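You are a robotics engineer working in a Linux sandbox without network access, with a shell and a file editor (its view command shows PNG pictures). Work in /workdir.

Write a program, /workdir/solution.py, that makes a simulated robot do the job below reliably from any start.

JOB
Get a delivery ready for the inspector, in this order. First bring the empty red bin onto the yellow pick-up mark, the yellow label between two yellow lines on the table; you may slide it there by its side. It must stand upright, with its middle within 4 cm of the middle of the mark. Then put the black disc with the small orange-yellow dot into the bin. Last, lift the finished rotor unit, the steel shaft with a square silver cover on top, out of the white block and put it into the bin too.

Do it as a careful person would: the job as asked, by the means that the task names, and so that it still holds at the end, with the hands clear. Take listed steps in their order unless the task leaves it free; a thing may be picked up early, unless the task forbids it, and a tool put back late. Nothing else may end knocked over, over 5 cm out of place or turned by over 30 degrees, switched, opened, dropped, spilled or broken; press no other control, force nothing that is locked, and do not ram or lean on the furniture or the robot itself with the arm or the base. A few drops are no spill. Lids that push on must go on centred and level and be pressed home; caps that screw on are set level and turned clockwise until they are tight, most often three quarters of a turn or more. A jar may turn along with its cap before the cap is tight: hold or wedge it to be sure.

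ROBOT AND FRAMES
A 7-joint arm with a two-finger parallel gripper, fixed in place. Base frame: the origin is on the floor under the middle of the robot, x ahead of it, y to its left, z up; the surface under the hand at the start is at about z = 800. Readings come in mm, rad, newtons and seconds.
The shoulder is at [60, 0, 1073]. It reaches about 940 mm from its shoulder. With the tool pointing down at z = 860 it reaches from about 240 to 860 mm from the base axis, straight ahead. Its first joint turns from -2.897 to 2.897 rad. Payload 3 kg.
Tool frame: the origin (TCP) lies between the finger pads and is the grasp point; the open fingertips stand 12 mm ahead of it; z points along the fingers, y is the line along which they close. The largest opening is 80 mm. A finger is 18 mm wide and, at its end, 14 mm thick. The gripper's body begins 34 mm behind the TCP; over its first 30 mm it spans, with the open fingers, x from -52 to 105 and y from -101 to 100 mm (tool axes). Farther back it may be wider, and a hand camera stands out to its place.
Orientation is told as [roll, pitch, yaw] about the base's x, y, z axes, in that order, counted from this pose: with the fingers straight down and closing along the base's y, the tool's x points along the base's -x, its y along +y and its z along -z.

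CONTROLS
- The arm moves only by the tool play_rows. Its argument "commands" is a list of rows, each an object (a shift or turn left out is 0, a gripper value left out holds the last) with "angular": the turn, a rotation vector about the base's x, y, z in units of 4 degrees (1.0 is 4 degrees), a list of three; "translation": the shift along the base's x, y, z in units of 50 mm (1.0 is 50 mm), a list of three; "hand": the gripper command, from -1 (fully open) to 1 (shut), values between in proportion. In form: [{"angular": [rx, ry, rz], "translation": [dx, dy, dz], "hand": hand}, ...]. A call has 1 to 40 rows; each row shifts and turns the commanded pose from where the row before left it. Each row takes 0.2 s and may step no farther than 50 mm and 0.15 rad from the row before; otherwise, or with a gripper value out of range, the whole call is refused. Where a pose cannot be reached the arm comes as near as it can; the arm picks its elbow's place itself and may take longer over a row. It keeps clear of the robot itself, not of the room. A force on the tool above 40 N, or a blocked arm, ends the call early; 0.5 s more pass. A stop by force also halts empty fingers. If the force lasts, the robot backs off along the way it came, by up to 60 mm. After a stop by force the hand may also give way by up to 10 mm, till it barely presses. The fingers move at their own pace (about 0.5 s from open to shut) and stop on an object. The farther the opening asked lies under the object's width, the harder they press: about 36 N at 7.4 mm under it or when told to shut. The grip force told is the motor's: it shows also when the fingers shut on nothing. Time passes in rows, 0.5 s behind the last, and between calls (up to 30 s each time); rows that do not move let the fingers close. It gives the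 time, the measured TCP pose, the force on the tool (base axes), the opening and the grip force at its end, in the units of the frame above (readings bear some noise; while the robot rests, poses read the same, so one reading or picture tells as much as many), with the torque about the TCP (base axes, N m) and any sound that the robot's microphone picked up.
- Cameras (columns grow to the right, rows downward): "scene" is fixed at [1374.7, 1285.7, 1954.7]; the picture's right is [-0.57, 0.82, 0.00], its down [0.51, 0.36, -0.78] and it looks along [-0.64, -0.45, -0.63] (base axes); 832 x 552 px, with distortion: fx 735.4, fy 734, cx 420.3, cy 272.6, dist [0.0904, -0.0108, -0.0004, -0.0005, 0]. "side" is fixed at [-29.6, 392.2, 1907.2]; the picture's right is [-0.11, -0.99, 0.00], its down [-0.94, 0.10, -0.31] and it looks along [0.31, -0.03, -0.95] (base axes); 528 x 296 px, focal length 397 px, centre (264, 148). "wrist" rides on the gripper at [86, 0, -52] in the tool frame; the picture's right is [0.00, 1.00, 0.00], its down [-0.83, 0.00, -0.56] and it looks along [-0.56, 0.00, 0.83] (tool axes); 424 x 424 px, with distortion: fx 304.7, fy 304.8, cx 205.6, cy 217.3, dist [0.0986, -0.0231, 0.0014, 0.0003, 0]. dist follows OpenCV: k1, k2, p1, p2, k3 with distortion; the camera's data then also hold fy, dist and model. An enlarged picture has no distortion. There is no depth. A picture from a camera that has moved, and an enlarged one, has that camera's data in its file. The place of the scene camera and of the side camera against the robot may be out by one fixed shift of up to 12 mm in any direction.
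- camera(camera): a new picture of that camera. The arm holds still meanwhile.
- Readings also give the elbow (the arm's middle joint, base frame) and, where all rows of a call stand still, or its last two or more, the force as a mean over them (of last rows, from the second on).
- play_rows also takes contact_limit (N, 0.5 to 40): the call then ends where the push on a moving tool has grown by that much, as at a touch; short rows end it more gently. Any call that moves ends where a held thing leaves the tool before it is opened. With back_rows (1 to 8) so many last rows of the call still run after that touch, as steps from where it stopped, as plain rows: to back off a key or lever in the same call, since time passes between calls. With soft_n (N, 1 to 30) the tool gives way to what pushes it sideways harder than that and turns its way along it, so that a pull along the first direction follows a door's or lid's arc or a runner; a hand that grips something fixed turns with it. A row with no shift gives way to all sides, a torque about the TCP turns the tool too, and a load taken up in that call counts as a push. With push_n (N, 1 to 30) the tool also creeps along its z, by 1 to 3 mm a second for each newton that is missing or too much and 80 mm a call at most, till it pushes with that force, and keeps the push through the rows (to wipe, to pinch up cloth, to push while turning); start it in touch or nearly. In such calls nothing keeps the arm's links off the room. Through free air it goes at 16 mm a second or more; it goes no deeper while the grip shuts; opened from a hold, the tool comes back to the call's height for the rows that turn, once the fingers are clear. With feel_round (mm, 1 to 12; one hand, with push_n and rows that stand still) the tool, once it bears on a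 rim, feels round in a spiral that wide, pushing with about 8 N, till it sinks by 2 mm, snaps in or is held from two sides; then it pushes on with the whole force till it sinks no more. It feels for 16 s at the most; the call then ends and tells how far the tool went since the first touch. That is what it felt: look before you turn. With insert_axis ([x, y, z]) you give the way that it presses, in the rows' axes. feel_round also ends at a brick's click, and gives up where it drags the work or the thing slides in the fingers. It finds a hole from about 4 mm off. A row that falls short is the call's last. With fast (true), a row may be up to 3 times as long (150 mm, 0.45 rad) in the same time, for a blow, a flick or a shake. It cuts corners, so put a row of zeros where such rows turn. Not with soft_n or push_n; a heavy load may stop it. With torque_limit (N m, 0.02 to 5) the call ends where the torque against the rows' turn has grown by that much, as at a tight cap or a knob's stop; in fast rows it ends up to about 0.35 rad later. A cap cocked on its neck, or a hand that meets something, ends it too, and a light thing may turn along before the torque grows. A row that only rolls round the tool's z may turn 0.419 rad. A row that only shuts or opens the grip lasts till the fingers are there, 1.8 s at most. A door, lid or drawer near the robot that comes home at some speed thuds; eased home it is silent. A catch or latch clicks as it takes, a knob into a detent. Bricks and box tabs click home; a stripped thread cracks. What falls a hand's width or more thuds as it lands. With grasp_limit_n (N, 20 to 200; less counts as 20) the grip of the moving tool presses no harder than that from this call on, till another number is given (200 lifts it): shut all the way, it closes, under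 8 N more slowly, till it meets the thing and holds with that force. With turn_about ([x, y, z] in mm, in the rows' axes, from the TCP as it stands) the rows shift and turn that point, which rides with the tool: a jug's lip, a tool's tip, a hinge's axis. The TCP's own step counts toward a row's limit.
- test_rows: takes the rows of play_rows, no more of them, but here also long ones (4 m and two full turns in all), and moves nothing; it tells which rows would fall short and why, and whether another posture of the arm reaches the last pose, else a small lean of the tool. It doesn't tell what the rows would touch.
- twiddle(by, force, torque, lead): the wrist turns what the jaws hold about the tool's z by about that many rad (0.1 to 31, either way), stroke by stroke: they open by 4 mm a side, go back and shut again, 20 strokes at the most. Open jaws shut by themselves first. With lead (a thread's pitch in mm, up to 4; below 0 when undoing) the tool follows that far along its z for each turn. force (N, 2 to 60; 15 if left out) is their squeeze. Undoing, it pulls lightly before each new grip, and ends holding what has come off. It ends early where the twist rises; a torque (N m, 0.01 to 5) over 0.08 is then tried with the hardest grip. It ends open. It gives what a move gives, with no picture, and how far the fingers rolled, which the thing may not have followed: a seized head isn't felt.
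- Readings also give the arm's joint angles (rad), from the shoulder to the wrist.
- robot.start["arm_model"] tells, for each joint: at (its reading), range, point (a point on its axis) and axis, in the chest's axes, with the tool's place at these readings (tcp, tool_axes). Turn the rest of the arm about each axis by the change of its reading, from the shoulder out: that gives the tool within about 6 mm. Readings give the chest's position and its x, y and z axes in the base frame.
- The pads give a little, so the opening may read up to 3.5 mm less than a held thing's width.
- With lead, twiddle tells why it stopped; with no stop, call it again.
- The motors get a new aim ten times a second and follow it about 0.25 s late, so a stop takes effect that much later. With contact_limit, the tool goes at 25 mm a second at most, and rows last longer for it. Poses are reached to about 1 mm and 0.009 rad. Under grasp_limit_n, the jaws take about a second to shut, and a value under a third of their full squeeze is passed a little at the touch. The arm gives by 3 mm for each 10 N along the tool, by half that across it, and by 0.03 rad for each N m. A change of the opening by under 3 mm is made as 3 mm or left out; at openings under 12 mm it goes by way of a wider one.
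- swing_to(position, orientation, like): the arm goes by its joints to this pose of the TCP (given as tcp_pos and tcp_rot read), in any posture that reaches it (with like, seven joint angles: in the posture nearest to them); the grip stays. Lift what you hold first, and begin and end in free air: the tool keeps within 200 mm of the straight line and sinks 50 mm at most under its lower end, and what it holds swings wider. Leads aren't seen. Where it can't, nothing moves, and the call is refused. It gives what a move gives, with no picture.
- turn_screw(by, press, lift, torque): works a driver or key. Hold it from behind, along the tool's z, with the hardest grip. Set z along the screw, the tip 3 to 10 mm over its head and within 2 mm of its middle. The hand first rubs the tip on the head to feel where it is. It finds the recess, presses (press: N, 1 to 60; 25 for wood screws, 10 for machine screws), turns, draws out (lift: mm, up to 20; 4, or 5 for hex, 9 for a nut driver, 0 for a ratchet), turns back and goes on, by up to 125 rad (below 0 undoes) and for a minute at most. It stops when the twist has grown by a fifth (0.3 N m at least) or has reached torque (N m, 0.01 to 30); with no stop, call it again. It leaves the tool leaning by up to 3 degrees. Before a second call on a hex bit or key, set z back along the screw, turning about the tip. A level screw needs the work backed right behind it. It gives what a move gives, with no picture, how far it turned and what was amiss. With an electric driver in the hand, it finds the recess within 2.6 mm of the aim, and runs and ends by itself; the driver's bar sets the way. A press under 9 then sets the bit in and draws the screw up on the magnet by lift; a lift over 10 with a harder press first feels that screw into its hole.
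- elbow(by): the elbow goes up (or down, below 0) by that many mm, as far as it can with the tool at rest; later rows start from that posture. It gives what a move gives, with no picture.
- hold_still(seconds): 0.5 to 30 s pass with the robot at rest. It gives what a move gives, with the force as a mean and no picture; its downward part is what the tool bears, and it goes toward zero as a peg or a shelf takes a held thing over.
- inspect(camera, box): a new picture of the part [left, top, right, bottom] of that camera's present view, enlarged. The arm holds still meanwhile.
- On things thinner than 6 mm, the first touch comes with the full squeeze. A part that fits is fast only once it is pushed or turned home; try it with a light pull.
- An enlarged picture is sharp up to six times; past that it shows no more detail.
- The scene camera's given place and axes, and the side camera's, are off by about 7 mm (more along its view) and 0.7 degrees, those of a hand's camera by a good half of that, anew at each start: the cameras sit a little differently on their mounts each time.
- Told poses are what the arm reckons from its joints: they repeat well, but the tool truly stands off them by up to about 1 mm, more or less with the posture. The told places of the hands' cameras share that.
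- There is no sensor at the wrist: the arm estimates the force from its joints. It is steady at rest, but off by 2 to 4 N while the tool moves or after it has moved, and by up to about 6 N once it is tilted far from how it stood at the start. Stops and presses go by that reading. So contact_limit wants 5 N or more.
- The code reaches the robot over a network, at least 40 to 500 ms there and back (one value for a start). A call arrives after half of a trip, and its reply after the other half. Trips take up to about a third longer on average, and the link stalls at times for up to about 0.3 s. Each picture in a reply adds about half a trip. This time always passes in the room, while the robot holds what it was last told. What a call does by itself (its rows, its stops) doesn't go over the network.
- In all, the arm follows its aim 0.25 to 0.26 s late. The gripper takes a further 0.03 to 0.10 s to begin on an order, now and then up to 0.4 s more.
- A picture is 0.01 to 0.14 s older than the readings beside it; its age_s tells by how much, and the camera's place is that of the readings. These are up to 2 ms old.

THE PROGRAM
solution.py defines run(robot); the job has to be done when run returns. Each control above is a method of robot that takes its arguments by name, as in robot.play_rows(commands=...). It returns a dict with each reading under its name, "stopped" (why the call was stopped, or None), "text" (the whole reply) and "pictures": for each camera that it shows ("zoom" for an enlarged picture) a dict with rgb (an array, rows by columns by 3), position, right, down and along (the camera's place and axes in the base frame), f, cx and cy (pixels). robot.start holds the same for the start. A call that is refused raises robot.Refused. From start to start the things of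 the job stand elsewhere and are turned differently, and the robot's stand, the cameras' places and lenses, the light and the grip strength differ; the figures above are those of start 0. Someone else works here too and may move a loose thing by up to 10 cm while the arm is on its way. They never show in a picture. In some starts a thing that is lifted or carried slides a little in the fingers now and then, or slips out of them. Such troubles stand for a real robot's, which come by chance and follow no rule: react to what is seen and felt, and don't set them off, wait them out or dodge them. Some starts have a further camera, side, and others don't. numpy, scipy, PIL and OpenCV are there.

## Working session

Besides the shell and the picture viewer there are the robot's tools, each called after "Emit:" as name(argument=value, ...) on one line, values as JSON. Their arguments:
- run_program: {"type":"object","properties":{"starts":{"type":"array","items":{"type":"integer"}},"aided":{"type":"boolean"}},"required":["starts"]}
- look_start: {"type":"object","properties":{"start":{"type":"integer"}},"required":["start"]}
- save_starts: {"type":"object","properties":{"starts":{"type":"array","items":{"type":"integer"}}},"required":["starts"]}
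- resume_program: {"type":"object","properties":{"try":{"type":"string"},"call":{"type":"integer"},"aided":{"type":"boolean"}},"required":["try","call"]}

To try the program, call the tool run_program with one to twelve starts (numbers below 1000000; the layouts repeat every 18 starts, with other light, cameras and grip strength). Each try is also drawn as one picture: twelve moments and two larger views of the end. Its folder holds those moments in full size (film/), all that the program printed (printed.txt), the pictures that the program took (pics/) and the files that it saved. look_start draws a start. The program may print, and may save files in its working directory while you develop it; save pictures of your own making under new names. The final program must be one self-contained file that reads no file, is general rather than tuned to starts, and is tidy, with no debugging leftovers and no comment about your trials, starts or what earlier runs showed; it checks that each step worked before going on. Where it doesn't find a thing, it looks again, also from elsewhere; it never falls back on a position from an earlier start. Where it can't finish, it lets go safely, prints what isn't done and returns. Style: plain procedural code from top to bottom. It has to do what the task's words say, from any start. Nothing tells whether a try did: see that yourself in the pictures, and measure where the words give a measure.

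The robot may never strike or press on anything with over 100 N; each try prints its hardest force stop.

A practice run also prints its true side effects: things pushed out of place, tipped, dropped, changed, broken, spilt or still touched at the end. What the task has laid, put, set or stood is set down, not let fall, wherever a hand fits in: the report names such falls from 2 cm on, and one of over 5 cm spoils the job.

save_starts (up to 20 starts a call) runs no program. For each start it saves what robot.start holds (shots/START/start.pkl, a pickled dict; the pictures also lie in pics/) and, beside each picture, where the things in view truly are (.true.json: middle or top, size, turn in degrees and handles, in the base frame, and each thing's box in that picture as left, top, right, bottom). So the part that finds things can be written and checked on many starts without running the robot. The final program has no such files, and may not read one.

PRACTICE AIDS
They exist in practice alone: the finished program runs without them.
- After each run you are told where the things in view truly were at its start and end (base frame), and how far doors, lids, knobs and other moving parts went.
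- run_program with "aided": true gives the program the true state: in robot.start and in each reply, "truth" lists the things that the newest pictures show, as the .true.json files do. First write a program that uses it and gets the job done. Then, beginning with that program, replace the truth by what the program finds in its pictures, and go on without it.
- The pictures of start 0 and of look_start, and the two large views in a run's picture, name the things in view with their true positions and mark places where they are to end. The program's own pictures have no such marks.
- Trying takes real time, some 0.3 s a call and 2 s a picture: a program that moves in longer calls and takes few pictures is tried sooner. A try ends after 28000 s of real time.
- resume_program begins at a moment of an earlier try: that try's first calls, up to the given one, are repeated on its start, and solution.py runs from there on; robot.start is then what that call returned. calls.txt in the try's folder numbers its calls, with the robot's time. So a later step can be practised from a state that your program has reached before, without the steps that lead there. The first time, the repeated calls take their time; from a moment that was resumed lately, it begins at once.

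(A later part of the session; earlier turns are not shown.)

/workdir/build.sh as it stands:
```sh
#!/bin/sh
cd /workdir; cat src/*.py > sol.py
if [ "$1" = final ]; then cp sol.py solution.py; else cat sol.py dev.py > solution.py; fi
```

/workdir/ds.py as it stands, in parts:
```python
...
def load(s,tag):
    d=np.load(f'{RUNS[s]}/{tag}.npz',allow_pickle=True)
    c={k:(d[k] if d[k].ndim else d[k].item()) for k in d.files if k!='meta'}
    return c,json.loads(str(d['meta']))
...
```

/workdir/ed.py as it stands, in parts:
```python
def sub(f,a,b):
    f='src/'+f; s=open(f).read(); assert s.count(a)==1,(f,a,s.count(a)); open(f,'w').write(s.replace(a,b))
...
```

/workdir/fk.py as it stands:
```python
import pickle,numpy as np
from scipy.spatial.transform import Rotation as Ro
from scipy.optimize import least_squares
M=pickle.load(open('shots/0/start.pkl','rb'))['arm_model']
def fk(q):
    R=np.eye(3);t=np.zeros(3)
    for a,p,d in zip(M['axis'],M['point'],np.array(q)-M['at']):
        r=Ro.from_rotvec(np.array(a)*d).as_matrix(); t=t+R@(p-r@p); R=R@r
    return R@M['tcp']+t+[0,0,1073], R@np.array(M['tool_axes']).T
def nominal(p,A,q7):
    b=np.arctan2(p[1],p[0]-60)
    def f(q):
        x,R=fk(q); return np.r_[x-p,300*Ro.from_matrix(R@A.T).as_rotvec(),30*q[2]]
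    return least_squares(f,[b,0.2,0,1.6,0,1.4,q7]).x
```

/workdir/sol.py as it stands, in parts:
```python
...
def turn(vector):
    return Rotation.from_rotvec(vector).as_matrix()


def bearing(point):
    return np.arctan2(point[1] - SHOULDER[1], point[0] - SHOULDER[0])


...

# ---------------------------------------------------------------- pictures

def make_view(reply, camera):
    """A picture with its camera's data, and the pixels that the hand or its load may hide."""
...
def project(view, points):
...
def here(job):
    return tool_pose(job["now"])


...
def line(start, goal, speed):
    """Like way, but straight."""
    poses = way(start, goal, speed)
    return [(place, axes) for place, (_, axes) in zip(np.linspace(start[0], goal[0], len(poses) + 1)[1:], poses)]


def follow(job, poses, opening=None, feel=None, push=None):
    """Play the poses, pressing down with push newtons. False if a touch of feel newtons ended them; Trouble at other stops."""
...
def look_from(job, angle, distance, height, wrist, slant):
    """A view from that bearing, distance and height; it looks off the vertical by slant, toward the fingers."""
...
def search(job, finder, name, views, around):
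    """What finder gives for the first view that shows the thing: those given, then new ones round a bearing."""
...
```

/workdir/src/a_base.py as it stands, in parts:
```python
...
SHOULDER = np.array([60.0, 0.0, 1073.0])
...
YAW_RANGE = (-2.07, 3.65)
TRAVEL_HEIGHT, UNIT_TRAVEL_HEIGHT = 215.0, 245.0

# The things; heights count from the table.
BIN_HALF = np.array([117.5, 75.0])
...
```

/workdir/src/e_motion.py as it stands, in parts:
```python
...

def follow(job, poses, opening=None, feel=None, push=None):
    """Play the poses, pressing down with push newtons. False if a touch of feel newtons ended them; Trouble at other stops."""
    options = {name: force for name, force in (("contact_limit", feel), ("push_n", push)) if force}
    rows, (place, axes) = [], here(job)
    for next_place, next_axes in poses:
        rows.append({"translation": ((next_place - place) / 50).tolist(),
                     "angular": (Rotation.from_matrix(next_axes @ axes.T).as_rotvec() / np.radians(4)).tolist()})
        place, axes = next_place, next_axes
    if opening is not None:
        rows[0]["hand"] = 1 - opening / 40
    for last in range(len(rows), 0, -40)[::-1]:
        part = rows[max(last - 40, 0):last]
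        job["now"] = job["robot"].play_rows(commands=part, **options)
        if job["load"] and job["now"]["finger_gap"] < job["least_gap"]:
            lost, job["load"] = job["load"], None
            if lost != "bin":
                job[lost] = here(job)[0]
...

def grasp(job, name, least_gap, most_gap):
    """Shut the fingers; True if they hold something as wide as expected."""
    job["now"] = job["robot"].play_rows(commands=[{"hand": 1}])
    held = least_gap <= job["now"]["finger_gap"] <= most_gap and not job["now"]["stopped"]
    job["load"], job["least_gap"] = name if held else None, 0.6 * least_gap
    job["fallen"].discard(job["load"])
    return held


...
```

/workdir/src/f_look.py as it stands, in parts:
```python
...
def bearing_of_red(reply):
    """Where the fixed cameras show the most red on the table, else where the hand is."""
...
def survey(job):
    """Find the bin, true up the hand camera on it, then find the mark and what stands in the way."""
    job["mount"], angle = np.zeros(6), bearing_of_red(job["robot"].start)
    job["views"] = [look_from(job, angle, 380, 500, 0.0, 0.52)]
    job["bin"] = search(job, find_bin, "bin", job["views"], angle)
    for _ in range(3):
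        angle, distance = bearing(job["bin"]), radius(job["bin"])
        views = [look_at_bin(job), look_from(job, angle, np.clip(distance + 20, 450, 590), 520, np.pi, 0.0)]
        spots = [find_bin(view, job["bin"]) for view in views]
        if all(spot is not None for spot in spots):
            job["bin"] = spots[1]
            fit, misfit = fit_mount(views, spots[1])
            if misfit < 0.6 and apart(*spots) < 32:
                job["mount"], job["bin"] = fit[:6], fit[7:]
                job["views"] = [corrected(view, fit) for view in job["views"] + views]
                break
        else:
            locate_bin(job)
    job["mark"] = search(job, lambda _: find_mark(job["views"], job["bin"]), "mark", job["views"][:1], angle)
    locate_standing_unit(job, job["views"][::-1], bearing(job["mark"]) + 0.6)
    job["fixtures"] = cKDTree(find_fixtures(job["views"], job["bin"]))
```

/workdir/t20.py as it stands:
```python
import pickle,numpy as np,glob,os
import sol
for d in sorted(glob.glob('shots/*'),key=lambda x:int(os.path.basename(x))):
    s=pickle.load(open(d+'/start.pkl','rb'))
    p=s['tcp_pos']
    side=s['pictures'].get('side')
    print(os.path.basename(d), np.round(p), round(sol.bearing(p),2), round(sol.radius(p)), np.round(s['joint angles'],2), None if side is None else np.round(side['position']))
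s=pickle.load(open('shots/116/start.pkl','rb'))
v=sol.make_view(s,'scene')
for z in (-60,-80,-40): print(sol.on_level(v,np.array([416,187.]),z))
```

View /workdir/v/m.png

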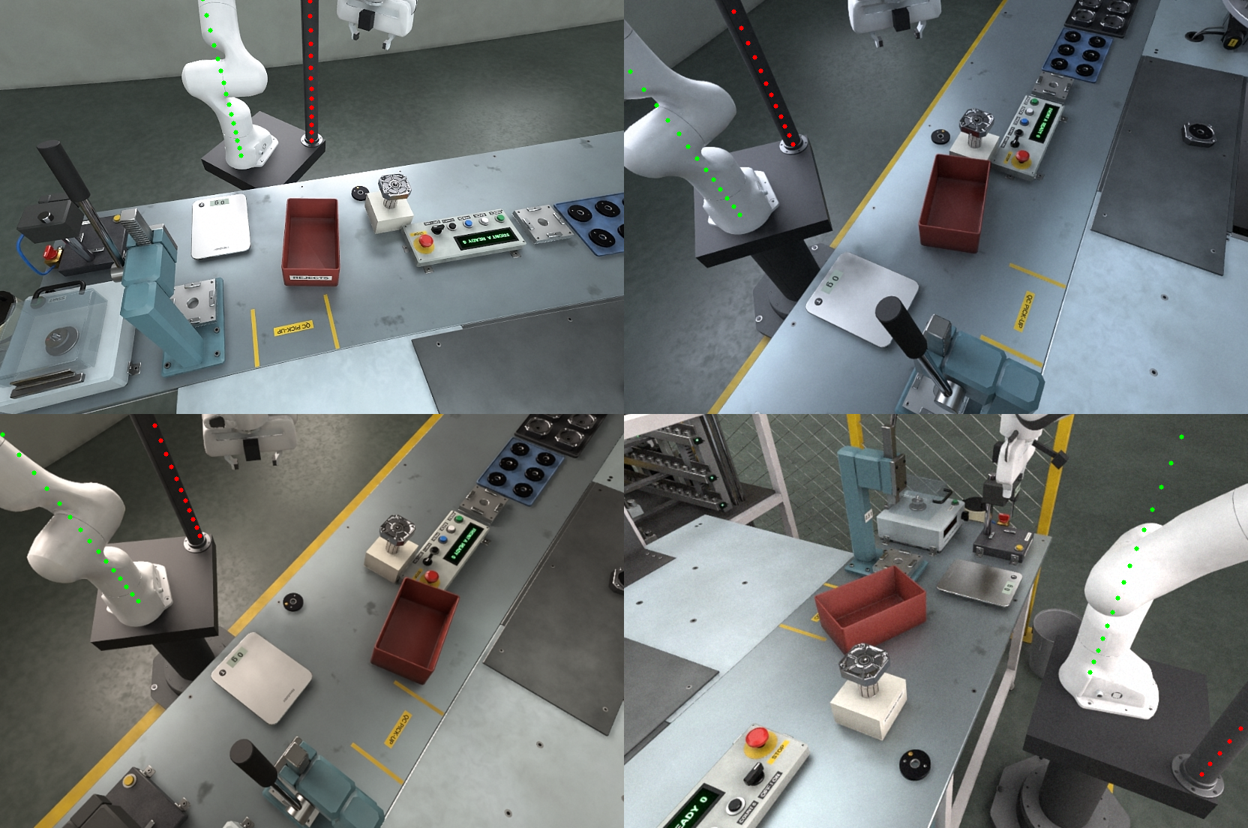

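View /workdir/runs/047_start116/film.png

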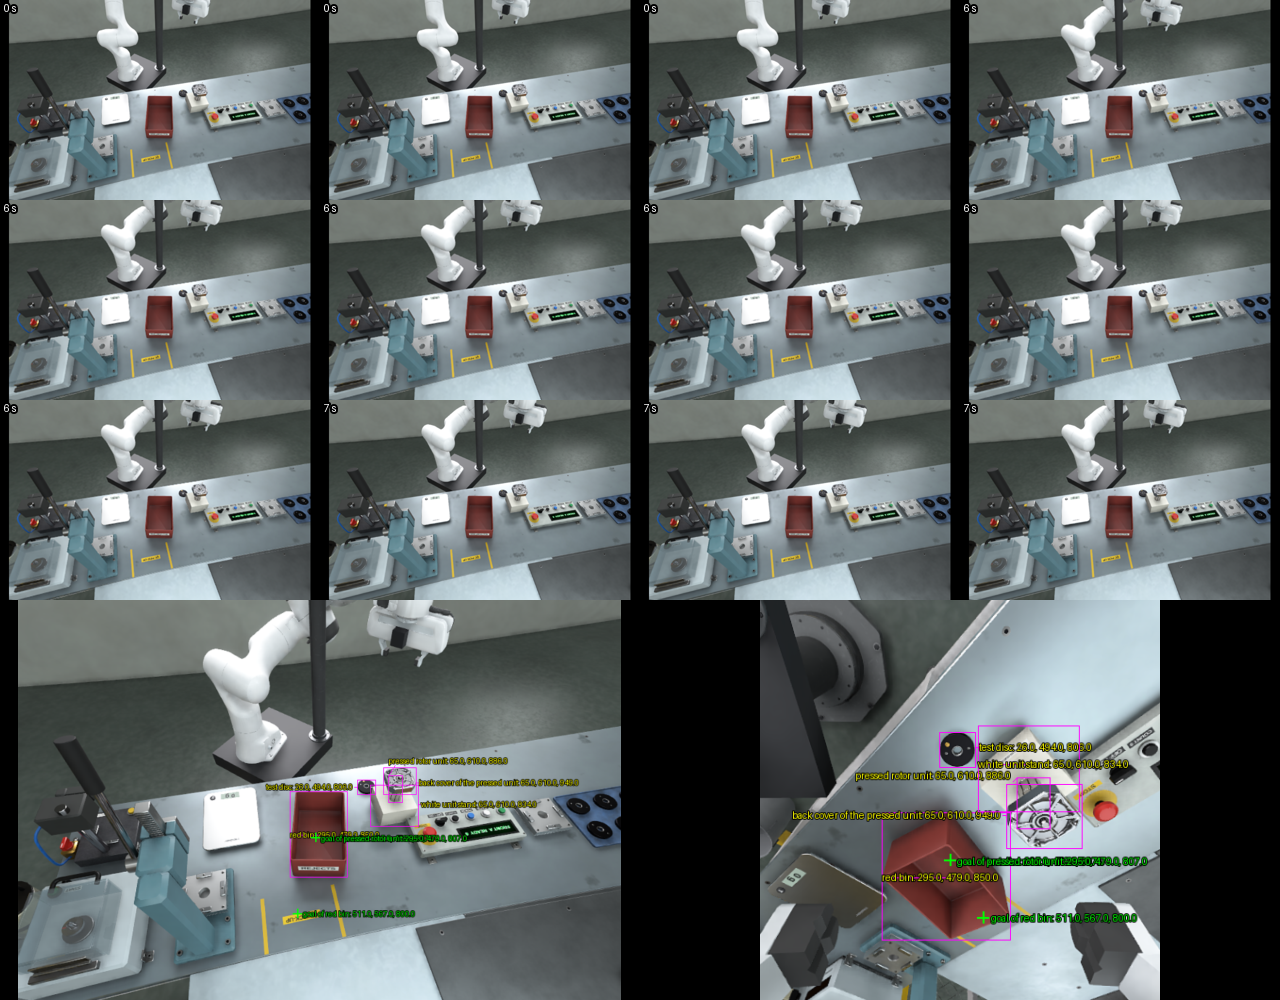

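```bash
cd /workdir && cat > t22.py <<'E'
import pickle,numpy as np,cv2
import sol
from PIL import Image
best=[]
for n in list(range(18))+[116]:
    s=pickle.load(open(f'shots/{n}/start.pkl','rb'))
    for cam in ('scene','side'):
        if cam not in s['pictures']: continue
        v=sol.make_view(s,cam)
        zs=np.arange(740,2000,20)
        u=sol.project(v,np.array([[-172,183,z] for z in zs],float))
        h,w=v['rgb'].shape[:2]
        ok=(u[:,0]>0)&(u[:,0]<w)&(u[:,1]>0)&(u[:,1]<h)
        if ok.any(): best.append((zs[ok].max(),n,cam))
best.sort(reverse=True); print(best[:8])
ims=[]
for z,n,cam in best[:4]:
    s=pickle.load(open(f'shots/{n}/start.pkl','rb'))
    v=sol.make_view(s,cam); im=v['rgb'].astype(np.uint8).copy()
    for z in range(800,2000,100):
        u=sol.project(v,np.array([[-172,183,z]],float))[0]
        cv2.circle(im,tuple(int(a) for a in u),2,(255,0,0),-1); cv2.putText(im,str(z),(int(u[0])+12,int(u[1])),0,0.4,(255,255,0))
    ims.append(cv2.resize(im,(624,414)))
Image.fromarray(np.vstack([np.hstack(ims[:2]),np.hstack(ims[2:])])).save('v/m.png')
E
python t22.py
```

```text
[(np.int64(1420), 15, 'scene'), (np.int64(1400), 3, 'scene'), (np.int64(1320), 116, 'side'), (np.int64(1300), 0, 'scene'), (np.int64(1260), 116, 'scene'), (np.int64(1260), 12, 'side'), (np.int64(1260), 10, 'scene'), (np.int64(1240), 7, 'scene')]
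```

View /workdir/v/m.png

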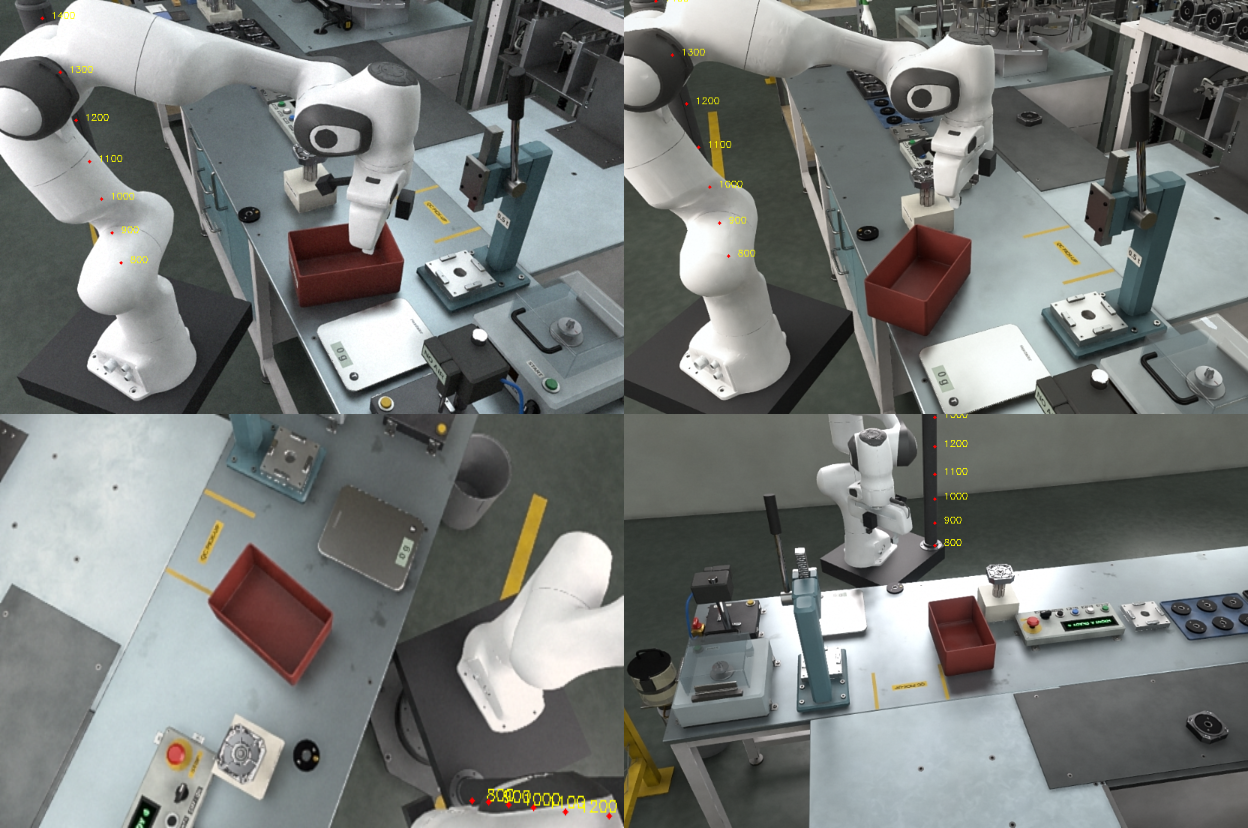

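```bash
cd /workdir && cat sol.py > solution.py && cat >> solution.py <<'E'


def rows_of(job, poses):
    rows, (place, axes) = [], here(job)
    for next_place, next_axes in poses:
        rows.append({"translation": ((next_place - place) / 50).tolist(),
                     "angular": (Rotation.from_matrix(next_axes @ axes.T).as_rotvec() / np.radians(4)).tolist()})
        place, axes = next_place, next_axes
    return rows

def run(robot):
    job = {"robot": robot, "now": robot.start, "load": None, "fixtures": None, "mount": np.zeros(6)}
    p, a = here(job)
    import re
    for d in ([48,0,0],[34,0,-34],[0,0,-48],[28,28,-28]):
        out = []
        for rot in ([0,0,0],[0,0.14,0],[-0.14,0,0],[0.14,0,0],[-0.1,0.1,0],[0.1,0.1,0],[0,0,-0.14],[0,0,0.14]):
            poses = [(p+np.array(d)*k, turn(np.array(rot)*k)@a) for k in (1,2,3,4)]
            poses += line(poses[-1], (np.array([250,430,1200.]), a), 240)
            r = robot.test_rows(commands=rows_of(job, poses))
            m = re.search(r"row (\d+):", r["text"])
            out.append(m.group(1) if m else "OK")
        print(d, out)
    r = robot.play_rows(commands=[{"translation": [2.9, 0.5, 0]}, {"translation": [0, 0, 0]}], fast=True)
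    job["now"] = r
    print(r["text"][:700].replace("\n"," | "))
    try:
        look_from(job, 1.1, 380, 500, 0.0, 0.52)
    except Exception as e:
        print("EXC", e)
    print(job["now"]["tcp_pos"], job["now"]["joint angles"])
E
```

```text
(no output)
```

Emit:
run_program(starts=[116])

```text
start 116: the program crashed; ended at 6 s after 23 calls; force stops 0; side effects: none; picture: runs/048_start116/film.png
truly, at the start (base frame, mm): red bin middle [295.0, 479.0, 850.0], turned 123.0 degrees; yellow pick-up mark top [511.0, 567.0, 800.0], turned -45.0 degrees; test disc middle [26.0, 494.0, 806.0], turned -125.0 degrees; pressed rotor unit middle [65.0, 610.0, 886.0], turned -45.0 degrees; back cover of the pressed unit middle [65.0, 610.0, 949.0], turned to 0.0 degrees (shut 0.0, open 360.0)
truly, at the end (base frame, mm): red bin middle [295.0, 479.0, 850.0], turned 123.0 degrees; yellow pick-up mark top [511.0, 567.0, 800.0], turned -45.0 degrees; test disc middle [26.0, 494.0, 806.0], turned -125.0 degrees; pressed rotor unit middle [65.0, 610.0, 886.0], turned -45.0 degrees; back cover of the pressed unit middle [65.0, 610.0, 949.0], turned to 0.0 degrees (shut 0.0, open 360.0)
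truly, parts that move: back cover of the pressed unit turns from 0 (shut) to 360 (open) degrees: 0 at the start, 0 to 0 on the way, 0 at the end
[48, 0, 0] ['2', '2', '3', '3', '2', '2', '2', '2']
[34, 0, -34] ['3', '2', '4', '4', '2', '2', '3', '3']
Traceback (most recent call last):
  File "solution.py", line 1282, in run
    r = robot.test_rows(commands=rows_of(job, poses))
Refused: the rows must be a list of 1 to 40 entries
```

```bash
cd /workdir && cat sol.py > solution.py && cat >> solution.py <<'E'


def run(robot):
    job = {"robot": robot, "now": robot.start, "load": None, "fixtures": None, "mount": np.zeros(6)}
    r = robot.play_rows(commands=[{"translation": [2.9, 0.5, 0]}, {"translation": [0, 0, 0]}], fast=True)
    job["now"] = r
    print(r["text"][:700].replace("\n"," | "))
    try:
        look_from(job, 1.1, 380, 500, 0.0, 0.52)
    except Exception as e:
        print("EXC", e)
    print(job["now"]["tcp_pos"], job["now"]["joint angles"])
E
```

```text
(no output)
```

Emit:
resume_program(try="047_start116", call=1)

```text
start 116: the program ran to its end; ended at 4 s after 2 calls; force stops 0; side effects: none; picture: runs/049_start116/film.png
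truly, at the start (base frame, mm): red bin middle [295.0, 479.0, 850.0], turned 123.0 degrees; yellow pick-up mark top [511.0, 567.0, 800.0], turned -45.0 degrees; test disc middle [26.0, 494.0, 806.0], turned -125.0 degrees; pressed rotor unit middle [65.0, 610.0, 886.0], turned -45.0 degrees; back cover of the pressed unit middle [65.0, 610.0, 949.0], turned to 0.0 degrees (shut 0.0, open 360.0)
truly, at the end (base frame, mm): red bin middle [295.0, 479.0, 850.0], turned 123.0 degrees; yellow pick-up mark top [511.0, 567.0, 800.0], turned -45.0 degrees; test disc middle [26.0, 494.0, 806.0], turned -125.0 degrees; pressed rotor unit middle [65.0, 610.0, 886.0], turned -45.0 degrees; back cover of the pressed unit middle [65.0, 610.0, 949.0], turned to 0.0 degrees (shut 0.0, open 360.0); white unit stand middle [65.0, 610.0, 834.0], turned -45.0 degrees
truly, parts that move: back cover of the pressed unit turns from 0 (shut) to 360 (open) degrees: 0 at the start, 0 to 0 on the way, 0 at the end
clock: 2.6 | tcp_pos: [-14.9, 408.4, 1221.7] | tcp_rot: [0.002, 0.0, 0.0] | wrist_force: [-0.5, -1.2, -0.4] | ft_torque: [0.12, 0.1, -0.18] | finger_gap: 79.9 | finger_force: 0.1 | joint angles: [-0.284, -1.583, 0.695, 1.997, 1.126, 2.353, 0.679] | elbow: [-229.0, 140.0, 1132.9] | out of reach, approached as far as the arm can: row 1 (row 1: the arm would meet the robot's body; short by 26.0 mm and 0.0 rad) | joints allow a turn about the tool's z of: [0.0, 0.0] | chest position: [-0.1, -0.1, 1073.0] | chest axes: [[1.0, -0.0002, 0.0], [0.0002, 1.0, 0.0], [0.0, 0.0, 1.0]]
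EXC the arm fell short of its aim
[-15.2, 408.4, 1221.7] [-0.284, -1.583, 0.695, 1.997, 1.124, 2.353, 0.679]
```

Emit:
save_starts(starts=[1016,1034,1052,1070,1088,1106,1124,1019,1037,1055,1073,1091,1109,1024,1042,1060,1078,1096,1114,1132])

```text
shots/1016: start.pkl, pics/000_scene.true.json, pics/000_wrist.true.json, pics/000_side.true.json
shots/1034: start.pkl, pics/000_scene.true.json, pics/000_wrist.true.json, pics/000_side.true.json
shots/1052: start.pkl, pics/000_scene.true.json, pics/000_wrist.true.json, pics/000_side.true.json
shots/1070: start.pkl, pics/000_scene.true.json, pics/000_wrist.true.json, pics/000_side.true.json
shots/1088: start.pkl, pics/000_scene.true.json, pics/000_wrist.true.json, pics/000_side.true.json
shots/1106: start.pkl, pics/000_scene.true.json, pics/000_wrist.true.json, pics/000_side.true.json
shots/1124: start.pkl, pics/000_scene.true.json, pics/000_wrist.true.json, pics/000_side.true.json
shots/1019: start.pkl, pics/000_scene.true.json, pics/000_wrist.true.json, pics/000_side.true.json
shots/1037: start.pkl, pics/000_scene.true.json, pics/000_wrist.true.json, pics/000_side.true.json
shots/1055: start.pkl, pics/000_scene.true.json, pics/000_wrist.true.json, pics/000_side.true.json
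shots/1073: start.pkl, pics/000_scene.true.json, pics/000_wrist.true.json, pics/000_side.true.json
shots/1091: start.pkl, pics/000_scene.true.json, pics/000_wrist.true.json, pics/000_side.true.json
shots/1109: start.pkl, pics/000_scene.true.json, pics/000_wrist.true.json, pics/000_side.true.json
shots/1024: start.pkl, pics/000_scene.true.json, pics/000_wrist.true.json, pics/000_side.true.json
shots/1042: start.pkl, pics/000_scene.true.json, pics/000_wrist.true.json, pics/000_side.true.json
shots/1060: start.pkl, pics/000_scene.true.json, pics/000_wrist.true.json, pics/000_side.true.json
shots/1078: start.pkl, pics/000_scene.true.json, pics/000_wrist.true.json, pics/000_side.true.json
shots/1096: start.pkl, pics/000_scene.true.json, pics/000_wrist.true.json, pics/000_side.true.json
shots/1114: start.pkl, pics/000_scene.true.json, pics/000_wrist.true.json, pics/000_side.true.json
shots/1132: start.pkl, pics/000_scene.true.json, pics/000_wrist.true.json, pics/000_side.true.json
```

```bash
cd /workdir && python t20.py | tail -24 | cut -c1-100
cat sol.py > solution.py && cat >> solution.py <<'E'


def rows_of(job, poses):
    rows, (place, axes) = [], here(job)
    for next_place, next_axes in poses:
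        rows.append({"translation": ((next_place - place) / 50).tolist(),
                     "angular": (Rotation.from_matrix(next_axes @ axes.T).as_rotvec() / np.radians(4)).tolist()})
        place, axes = next_place, next_axes
    return rows

def run(robot):
    job = {"robot": robot, "now": robot.start, "load": None, "fixtures": None, "mount": np.zeros(6)}
    p, a = here(job)
    routes = {
     "back": [(-300,400,1222),(-400,200,1222),(-380,0,1222)],
     "back over": [(-300,400,1222),(-400,200,1222),(-380,0,1300),(-150,-50,1500),(100,-50,1500),(350,0,1400)],
     "back right": [(-300,400,1222),(-400,200,1222),(-380,0,1222),(-250,-250,1250),(60,-350,1300),(350,-100,1300)],
     "back up over": [(-250,400,1222),(-250,350,1500),(0,350,1550),(250,350,1400)],
     "back up over2": [(-300,350,1222),(-300,250,1550),(-100,100,1580),(200,150,1500),(350,300,1300)],
    }
    for tag, pts in routes.items():
        r = robot.test_rows(commands=rows_of(job, [(np.array(q,float), a) for q in pts]))
        print(tag, r["text"][:300].replace("\n"," | "))
E
```

```text
116 [-134.  388. 1222.] 2.04 434 [ 0.69 -0.84  0.9   2.05  0.62  1.67  1.46] [ -20.  496. 1891.]
1016 [ 265.  274. 1176.] 0.93 342 [ 0.21 -0.83  0.52  2.42  0.37  1.48  0.55] [ 289.  729. 1885.]
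1019 [ 446.  310. 1156.] 0.68 495 [ 0.66 -0.21  0.02  2.08  0.    1.27  0.67] [ 333.  593. 1928.]
1024 [ 139.  352. 1162.] 1.35 361 [ 1.29 -0.63  0.05  2.43  0.03  1.34  1.32] [-170.  372. 2163.]
1034 [ -58.  407. 1202.] 1.85 423 [ 1.32 -0.48  0.42  2.17  0.2   1.42  1.68] [ 305.  682. 1896.]
1037 [-167.  374. 1221.] 2.12 437 [ 0.96 -0.67  0.84  2.06  0.48  1.57  1.68] [  29.  242. 1899.]
1042 [ 290.  274. 1167.] 0.87 358 [ 1.06 -0.65 -0.14  2.43 -0.09  1.36  0.96] [ -20.  394. 1846.]
1052 [ -36.  409. 1204.] 1.8 420 [ 1.25 -0.5   0.44  2.18  0.2   1.43  1.61] [ 254.  654. 1905.]
1055 [ 340.  258. 1120.] 0.75 380 [ 0.9  -0.56 -0.13  2.48 -0.08  1.21  0.81] [  98.  432. 1920.]
1060 [ 432.  354. 1211.] 0.76 514 [ 0.71 -0.15  0.05  1.88  0.01  1.41  0.76] [ 100.  529. 1896.]
1070 [  54.  434. 1165.] 1.58 435 [ 1.09 -0.44  0.42  2.24  0.18  1.31  1.43] [ 484.  708. 1853.]
1073 [-109.  473. 1172.] 1.91 502 [ 1.1  -0.26  0.73  2.02  0.18  1.32  1.77] [ 195.  281. 1901.]
1078 [  16.  384. 1216.] 1.68 386 [ 1.03 -0.63  0.48  2.22  0.28  1.5   1.41] [ 273.  305. 1884.]
1088 [ -84.  478. 1217.] 1.86 499 [ 1.24 -0.23  0.55  1.92  0.12  1.43  1.76] [ 458.  211. 1852.]
1091 [ 305.  360. 1169.] 0.97 436 [ 0.96 -0.39  0.01  2.22  0.    1.31  0.97] [ 237.  526. 1952.]
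1096 [-110.  472. 1180.] 1.92 502 [ 1.18 -0.24  0.66  2.    0.15  1.34  1.79] [  55.  362. 1864.]
1106 [-144.  384. 1221.] 2.06 435 [ 0.68 -0.86  0.91  2.04  0.65  1.69  1.47] [ 222.  757. 1878.]
1109 [  59.  418. 1129.] 1.57 418 [ 1.14 -0.47  0.38  2.36  0.18  1.23  1.42] [ 179.  446. 1942.]
1114 [ -88.  407. 1133.] 1.92 433 [ 1.64 -0.4   0.25  2.32  0.1   1.22  1.83] [ 141.  498. 1913.]
1124 [-147.  383. 1221.] 2.07 436 [ 0.68 -0.87  0.91  2.04  0.66  1.7   1.47] [ 332.  686. 1892.]
1132 [  -6.  391. 1118.] 1.74 397 [ 1.13 -0.58  0.52  2.44  0.29  1.24  1.48] [ 154.  520. 1906.]
[-172.63003387  183.50453952  740.        ]
[-191.5283822   170.76462192  720.        ]
[-153.73168553  196.24445712  760.        ]
```

Emit:
resume_program(try="047_start116", call=1)

```text
start 116: the program ran to its end; ended at 2 s after 5 calls; force stops 0; side effects: none; picture: runs/051_start116/film.png
truly, at the start (base frame, mm): red bin middle [295.0, 479.0, 850.0], turned 123.0 degrees; yellow pick-up mark top [511.0, 567.0, 800.0], turned -45.0 degrees; test disc middle [26.0, 494.0, 806.0], turned -125.0 degrees; pressed rotor unit middle [65.0, 610.0, 886.0], turned -45.0 degrees; back cover of the pressed unit middle [65.0, 610.0, 949.0], turned to 0.0 degrees (shut 0.0, open 360.0)
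truly, at the end (base frame, mm): red bin middle [295.0, 479.0, 850.0], turned 123.0 degrees; yellow pick-up mark top [511.0, 567.0, 800.0], turned -45.0 degrees; test disc middle [26.0, 494.0, 806.0], turned -125.0 degrees; pressed rotor unit middle [65.0, 610.0, 886.0], turned -45.0 degrees; back cover of the pressed unit middle [65.0, 610.0, 949.0], turned to 0.0 degrees (shut 0.0, open 360.0)
truly, parts that move: back cover of the pressed unit turns from 0 (shut) to 360 (open) degrees: 0 at the start, 0 to 0 on the way, 0 at the end
back every row is in reach
back over every row is in reach
back right would fall short: row 4, 5, 6 (row 4: joint 2, 7 at its end (1 is at the shoulder); short by 225.0 mm and 0.0 rad; another posture of the arm reaches the last pose)
back up over would fall short: row 2, 3, 4 (row 2: the arm would meet the robot's body; short by 152.0 mm and 0.0 rad; another posture of the arm reaches the last pose)
back up over2 would fall short: row 2, 3, 4, 5 (row 2: the arm would meet the robot's body; short by 230.0 mm and 0.0 rad; another posture of the arm reaches the last pose)
```

```bash
cd /workdir && cat > t21.py <<'E'
from fk import *
import sol,glob,os
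def pts(q):
    R=np.eye(3);t=np.zeros(3);out=[]
    for a,p,d in zip(M['axis'],M['point'],np.array(q)-M['at']):
        out.append((R@p+t+[0,0,1073],R@a))
        r=Ro.from_rotvec(np.array(a)*d).as_matrix(); t=t+R@(p-r@p); R=R@r
    return out
for d in sorted(glob.glob('shots/*'),key=lambda x:int(os.path.basename(x))):
    s=pickle.load(open(d+'/start.pkl','rb'))
    if sol.bearing(s['tcp_pos'])<1.75: continue
    w,a=pts(s['joint angles'])[4]
    k=(183-w[1])/a[1]
    print(os.path.basename(d), np.round(s['tcp_pos']), round(sol.bearing(s['tcp_pos']),2), np.round(w+k*a), np.round(w))
E
python t21.py
cat sol.py > solution.py && cat >> solution.py <<'E'


def run(robot):
    job = {"robot": robot, "now": robot.start, "load": None, "fixtures": None, "mount": np.zeros(6)}
    def show(tag):
        n = job["now"]
        print(tag, np.round(n["tcp_pos"]), np.round(n["joint angles"], 2), np.round(n["elbow"]), np.round(n["wrist_force"]), n["stopped"], round(n["clock"],1))
    a = here(job)[1]
    try:
        for q in [(-300,400,1222),(-400,200,1222),(-380,0,1300),(-150,-50,1500),(100,-50,1500),(350,0,1400)]:
            p = here(job)[0]
            follow(job, [(x, a) for x in np.linspace(p, q, 2 + int(np.linalg.norm(p - q) / 36))[1:]])
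            show("at")
        look_from(job, 1.1, 380, 500, 0.0, 0.52)
    except Exception as e:
        print("EXC", e)
    show("looked")
E
```

```text
8 [ -38.  484. 1114.] 1.77 [ -42.  183. 1406.] [ -38.  396. 1321.]
11 [ -36.  412. 1145.] 1.8 [ -37.  183. 1393.] [ -36.  324. 1352.]
16 [-105.  474. 1136.] 1.91 [ -32.  183. 1419.] [ -83.  388. 1342.]
116 [-134.  388. 1222.] 2.04 [-157.  183. 1416.] [-144.  300. 1429.]
1034 [ -58.  407. 1202.] 1.85 [ -35.  183. 1430.] [ -49.  319. 1409.]
1037 [-167.  374. 1221.] 2.12 [-147.  183. 1428.] [-158.  286. 1428.]
1052 [ -36.  409. 1204.] 1.8 [ -27.  183. 1431.] [ -33.  321. 1411.]
1073 [-109.  473. 1172.] 1.91 [ -50.  183. 1431.] [ -91.  386. 1379.]
1088 [ -84.  478. 1217.] 1.86 [ -27.  183. 1454.] [ -67.  392. 1423.]
1096 [-110.  472. 1180.] 1.92 [ -44.  183. 1436.] [ -90.  387. 1386.]
1106 [-144.  384. 1221.] 2.06 [-165.  183. 1414.] [-152.  298. 1427.]
1114 [ -88.  407. 1133.] 1.92 [ -28.  183. 1392.] [ -65.  322. 1339.]
1124 [-147.  383. 1221.] 2.07 [-168.  183. 1414.] [-156.  296. 1428.]
```

Emit:
resume_program(try="047_start116", call=1)

```text
start 116: the program ran to its end; ended at 20 s after 9 calls; force stops 0; side effects: none; picture: runs/052_start116/film.png
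truly, at the start (base frame, mm): red bin middle [295.0, 479.0, 850.0], turned 123.0 degrees; yellow pick-up mark top [511.0, 567.0, 800.0], turned -45.0 degrees; test disc middle [26.0, 494.0, 806.0], turned -125.0 degrees; pressed rotor unit middle [65.0, 610.0, 886.0], turned -45.0 degrees; back cover of the pressed unit middle [65.0, 610.0, 949.0], turned to 0.0 degrees (shut 0.0, open 360.0)
truly, at the end (base frame, mm): red bin middle [295.0, 479.0, 850.0], turned 123.0 degrees; yellow pick-up mark top [511.0, 567.0, 800.0], turned -45.0 degrees; test disc middle [26.0, 494.0, 806.0], turned -125.0 degrees; pressed rotor unit middle [65.0, 610.0, 886.0], turned -45.0 degrees; arbor press ram middle [608.0, 325.0, 1123.0], slid to 0.0 (shut 0.0, open 39.0); arbor press lever middle [644.0, 298.0, 1228.0], turned to -0.0 degrees (shut 0.0, open 90.0); back cover of the pressed unit middle [65.0, 610.0, 949.0], turned to 0.0 degrees (shut 0.0, open 360.0)
truly, parts that move: back cover of the pressed unit turns from 0 (shut) to 360 (open) degrees: 0 at the start, 0 to 0 on the way, 0 at the end; arbor press ram slides from 0 (shut) to 39 (open) mm: 0 at the start, 0 to 0 on the way, 0 at the end; arbor press lever turns from 0 (shut) to 90 (open) degrees: -0 at the start, -0 to -0 on the way, -0 at the end
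at [-301.  401. 1222.] [ 0.55 -0.77  1.23  1.71  0.72  1.7   1.78] [-152.  -39. 1318.] [-1. -2.  0.] None 2.0
at [-399.  200. 1222.] [ 1.   -0.99  1.07  1.82  0.86  1.83  2.06] [-133. -164. 1279.] [ 0. -1.  1.] None 4.2
at [-3.81e+02 -1.00e+00  1.30e+03] [ 0.83 -1.5   0.53  1.68  1.26  2.58  2.08] [-181. -200. 1166.] [-1.  0. -0.] None 6.2
at [-150.  -49. 1500.] [ 0.97 -0.96  0.21  1.16  0.69  2.87  1.76] [ -74. -166. 1320.] [-2. -1. -0.] None 8.7
at [ 100.  -50. 1500.] [ 1.52 -0.96 -0.07  1.36 -0.13  2.73  1.36] [  56. -210. 1323.] [-1. -1. -1.] None 11.1
at [ 350.    0. 1400.] [ 1.88 -1.14 -0.47  1.67 -0.69  2.44  1.1 ] [ 174. -232. 1272.] [-1. -1. -1.] None 13.5
looked [ 270.  410. 1242.] [ 1.54 -0.28 -0.37  1.9  -0.1   1.57  0.09] [  90.  -15. 1398.] [ 0. -1.  0.] None 19.9
```

```bash
cd /workdir
cat > /tmp/e.py <<'E'
from ed import *
sub('src/a_base.py', '''TRAVEL_HEIGHT, UNIT_TRAVEL_HEIGHT = 215.0, 245.0
''', '''TRAVEL_HEIGHT, UNIT_TRAVEL_HEIGHT = 215.0, 245.0
ROUND_THE_POST = [(-300, 400, 1220), (-400, 200, 1220), (-380, 0, 1300), (-150, -50, 1500), (100, -50, 1500), (330, 60, 1400)]
''')
sub('src/e_motion.py', '''def follow(job, poses, opening=None, feel=None, push=None):
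    """Play the poses, pressing down with push newtons. False if a touch of feel newtons ended them; Trouble at other stops."""
    options = {name: force for name, force in (("contact_limit", feel), ("push_n", push)) if force}
    rows, (place, axes) = [], here(job)
    for next_place, next_axes in poses:
        rows.append({"translation": ((next_place - place) / 50).tolist(),
                     "angular": (Rotation.from_matrix(next_axes @ axes.T).as_rotvec() / np.radians(4)).tolist()})
        place, axes = next_place, next_axes
''', '''def rows_through(job, poses):
    return [{"translation": ((next_place - place) / 50).tolist(),
             "angular": (Rotation.from_matrix(next_axes @ axes.T).as_rotvec() / np.radians(4)).tolist()}
            for (place, axes), (next_place, next_axes) in zip([here(job)] + poses, poses)]


def falls_short(job, poses):
    return "fall short" in job["robot"].test_rows(commands=rows_through(job, poses))["text"]


def follow(job, poses, opening=None, feel=None, push=None):
    """Play the poses, pressing down with push newtons. False if a touch of feel newtons ended them; Trouble at other stops."""
    options = {name: force for name, force in (("contact_limit", feel), ("push_n", push)) if force}
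    rows = rows_through(job, poses)
''')
sub('src/e_motion.py', '''def grasp(job, name,''', '''def unhook(job):
    """If the forearm is caught behind the post on the robot's stand, lead the hand back round it and over the shoulder."""
    place, axes = here(job)
    corners = np.array([place, *ROUND_THE_POST])
    detour = [(point, axes) for a, b in zip(corners, corners[1:]) for point in np.linspace(a, b, 10)[1:]]
    if place[0] < SHOULDER[0] and falls_short(job, [(place + [300, 0, 0], axes)]) and not falls_short(job, detour[2::3]):
        follow(job, detour)


def grasp(job, name,''')
sub('src/f_look.py', '''    job["mount"], angle = np.zeros(6), bearing_of_red(job["robot"].start)
''', '''    unhook(job)
    job["mount"], angle = np.zeros(6), bearing_of_red(job["robot"].start)
''')
E
cat ed.py; PYTHONPATH=. python /tmp/e.py; grep -n "follow(job" src/*.py; ./build.sh final; python -m pyflakes solution.py; awk 'length>130' solution.py
```

```text
def sub(f,a,b):
    f='src/'+f; s=open(f).read(); assert s.count(a)==1,(f,a,s.count(a)); open(f,'w').write(s.replace(a,b))
def cut(f,a,b,new):
    f='src/'+f; s=open(f).read(); i=s.index(a); j=s.index(b,i) if b else len(s); open(f,'w').write(s[:i]+new+s[j:])
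src/e_motion.py:113:def follow(job, poses, opening=None, feel=None, push=None):
src/e_motion.py:147:    return follow(job, way(start, (place, start[1] if axes is None else axes), speed), opening, feel)
src/e_motion.py:186:    follow(job, drawn_in(way(here(job), (within_reach(place, axes), axes), speed)), opening)
src/g_steps.py:93:    arrived = follow(job, [pinch_pose(spot, pinch, lift) for spot in spots[1:]], feel=15 if room < 15 and lift else None)
src/g_steps.py:232:    follow(job, line(here(job), (here(job)[0] + shift, axes), 30), push=8)
src/g_steps.py:248:    follow(job, line(here(job), along[0], 60) + along[1:])
src/g_steps.py:249:    follow(job, over + down if bin_has_stayed(job, red) else over)
src/g_steps.py:327:    follow(job, pivot(foot, toward, tilt, min(tilt, LANDING_TILT), side))
src/g_steps.py:336:    follow(job, way(here(job), top, 120) + (line(top, (place + UP * 17, axes), 90) if way_is_clear else []))
src/g_steps.py:340:    follow(job, pivot(foot, toward, LANDING_TILT, LYING_TILT, job["side"]), feel=12)Traceback (most recent call last):
  File "/tmp/e.py", line 2, in <module>
    sub('src/a_base.py', '''TRAVEL_HEIGHT, UNIT_TRAVEL_HEIGHT = 215.0, 245.0
    ~~~^^^^^^^^^^^^^^^^^^^^^^^^^^^^^^^^^^^^^^^^^^^^^^^^^^^^^^^^^^^^^^^^^^^^^
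    ''', '''TRAVEL_HEIGHT, UNIT_TRAVEL_HEIGHT = 215.0, 245.0
    ^^^^^^^^^^^^^^^^^^^^^^^^^^^^^^^^^^^^^^^^^^^^^^^^^^^^^^^^
    ROUND_THE_POST = [(-300, 400, 1220), (-400, 200, 1220), (-380, 0, 1300), (-150, -50, 1500), (100, -50, 1500), (330, 60, 1400)]
    ^^^^^^^^^^^^^^^^^^^^^^^^^^^^^^^^^^^^^^^^^^^^^^^^^^^^^^^^^^^^^^^^^^^^^^^^^^^^^^^^^^^^^^^^^^^^^^^^^^^^^^^^^^^^^^^^^^^^^^^^^^^^^^
    ''')
    ^^^^
  File "/workdir/ed.py", line 2, in sub
    f='src/'+f; s=open(f).read(); assert s.count(a)==1,(f,a,s.count(a)); open(f,'w').write(s.replace(a,b))
                  ~~~~^^^
FileNotFoundError: [Errno 2] No such file or directory: 'src/src/a_base.py'
python3.13: No module named pyflakes
```

```bash
cd /workdir && sed -i "s#sub('src/#sub('#" /tmp/e.py && PYTHONPATH=. python /tmp/e.py && ./build.sh final && awk 'length>130' solution.py; cat sol.py > solution.py && cat >> solution.py <<'E'


def run(robot):
    job = {"robot": robot, "now": robot.start, "load": None, "fixtures": None, "mount": np.zeros(6)}
    def show(tag):
        n = job["now"]
        print(tag, np.round(n["tcp_pos"]), np.round(n["joint angles"], 2), np.round(n["elbow"]), np.round(n["wrist_force"]), n["stopped"], round(n["clock"],1))
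    show("start")
    try:
        unhook(job)
        show("unhooked")
        look_from(job, 1.1, 380, 500, 0.0, 0.52)
    except Exception as e:
        print("EXC", e)
    show("looked")
E
```

```text
(no output)
```

Emit:
resume_program(try="039_start116", call=2)

```text
start 116: the program ran to its end; ended at 23 s after 7 calls; force stops 0; side effects: none; picture: runs/053_start116/film.png
truly, at the start (base frame, mm): red bin middle [295.0, 479.0, 850.0], turned 123.0 degrees; yellow pick-up mark top [511.0, 567.0, 800.0], turned -45.0 degrees; test disc middle [26.0, 494.0, 806.0], turned -125.0 degrees; pressed rotor unit middle [65.0, 610.0, 886.0], turned -45.0 degrees; back cover of the pressed unit middle [65.0, 610.0, 949.0], turned to 0.0 degrees (shut 0.0, open 360.0)
truly, at the end (base frame, mm): red bin middle [295.0, 479.0, 850.0], turned 123.0 degrees; yellow pick-up mark top [511.0, 567.0, 800.0], turned -45.0 degrees; test disc middle [26.0, 494.0, 806.0], turned -125.0 degrees; pressed rotor unit middle [65.0, 610.0, 886.0], turned -45.0 degrees; arbor press ram middle [608.0, 325.0, 1123.0], slid to 0.0 (shut 0.0, open 39.0); arbor press lever middle [644.0, 298.0, 1228.0], turned to -0.0 degrees (shut 0.0, open 90.0); back cover of the pressed unit middle [65.0, 610.0, 949.0], turned to 0.0 degrees (shut 0.0, open 360.0)
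truly, parts that move: back cover of the pressed unit turns from 0 (shut) to 360 (open) degrees: 0 at the start, 0 to 0 on the way, 0 at the end; arbor press lever turns from 0 (shut) to 90 (open) degrees: -0 at the start, -0 to -0 on the way, -0 at the end; arbor press ram slides from 0 (shut) to 39 (open) mm: 0 at the start, 0 to 0 on the way, 0 at the end
start [ -31.  432. 1227.] [-0.24 -1.49  0.75  1.92  1.15  2.3   0.48] [-228.  130. 1157.] [ 0. -0. -0.] None 4.0
unhooked [ 331.   61. 1400.] [ 1.91 -1.06 -0.49  1.7  -0.59  2.36  0.9 ] [ 176. -214. 1291.] [ 0. -1.  0.] None 16.9
looked [ 269.  410. 1241.] [ 1.53 -0.28 -0.37  1.9  -0.1   1.58  0.08] [  89.  -14. 1398.] [-1. -2.  0.] None 22.8
```

```bash
cd /workdir && cat runs/039_start121/printed.txt; tr '\n' ';' < runs/039_start121/calls.txt | sed 's/play_rows/p/g; s/ s / /g'; ls runs/039_start121/film runs/039_start121/pics | tr '\n' ' '
```

```text
Trouble: the disc slipped out of the fingers.
Trouble: the arm was stopped.
Done: the bin is on the mark, with the disc and the unit in it.
1 3.5 p;2 5.5 swing_to;3 5.7 camera;4 7.8 p;5 8.1 camera;6 14.8 p;7 15.1 camera;8 22.8 p;9 24.5 swing_to;10 24.8 camera;11 31.1 p;12 31.4 camera;13 33.0 p;14 36.0 p;15 37.7 p;16 39.3 p;17 43.5 p;18 44.9 p;19 47.3 p;20 48.5 p;21 49.9 p;22 53.1 p;23 53.4 camera;24 54.1 camera;25 60.1 p;26 61.9 swing_to;27 62.2 camera;28 69.4 p;29 71.0 p;30 74.2 p;31 75.9 p;32 82.8 p;33 83.6 p;34 85.8 p;35 87.2 p;36 90.6 p;37 90.8 camera;38 91.5 camera;39 96.2 p;40 96.5 camera;41 104.4 p;42 106.0 p;43 109.2 p;44 110.8 p;45 115.3 p;46 115.6 camera;47 118.7 p;48 120.7 p;49 123.5 p;50 124.5 p;51 126.1 p;52 128.7 p;53 130.5 p;54 133.9 p;55 134.2 camera;56 134.9 camera;57 139.2 p;58 139.5 camera;59 144.2 p;60 144.4 camera;61 145.0 camera;62 148.2 p;63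 148.4 camera;64 150.2 p;65 153.6 p;66 155.0 p;67 157.8 p;68 159.4 p;69 161.8 p;70 164.2 p;71 164.5 camera;72 171.1 p;73 172.1 p;74 175.3 p;75 178.5 p;76 180.3 p;77 182.1 p;78 183.5 p;79 187.3 p;80 189.2 swing_to;81 189.5 camera;82 190.0 camera;83 194.5 p;84 194.8 camera;85 196.7 p;86 197.0 camera;87 199.0 p;88 199.4 camera;89 206.5 p;90 206.8 camera;runs/039_start121/film: 00_0s.png 01_23s.png 02_44s.png 03_54s.png 04_76s.png 05_91s.png 06_111s.png 07_130s.png 08_145s.png 09_162s.png 10_187s.png 11_207s.png  runs/039_start121/pics: 000_scene.json 000_scene.png 000_side.json 000_side.png 000_wrist.json 000_wrist.png 004_wrist.json 004_wrist.png 006_wrist.json 006_wrist.png 009_wrist.json 009_wrist.png 013_wrist.json 013_wrist.png 016_wrist.json 016_wrist.png 030_wrist.json 030_wrist.png 031_scene.json 031_scene.png 035_wrist.json 035_wrist.png 049_wrist.json 049_wrist.png 050_scene.json 050_scene.png 052_wrist.json 052_wrist.png 061_scene.json 061_scene.png 072_wrist.json 072_wrist.png 073_scene.json 073_scene.png 075_wrist.json 075_wrist.png 078_wrist.json 078_wrist.png 079_scene.json 079_scene.png 081_wrist.json 081_wrist.png 091_scene.json 091_scene.png 103_wrist.json 103_wrist.png 104_scene.json 104_scene.png 106_wrist.json 106_wrist.png 108_wrist.json 108_wrist.png 110_wrist.json 110_wrist.png 113_wrist.json 113_wrist.png 
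```

```bash
cd /workdir && cat > solution.py <<'E'
def run(robot):
    print(robot.start["stopped"], "|", robot.start["text"][:600].replace("\n", " | "))
E
```

```text
(no output)
```

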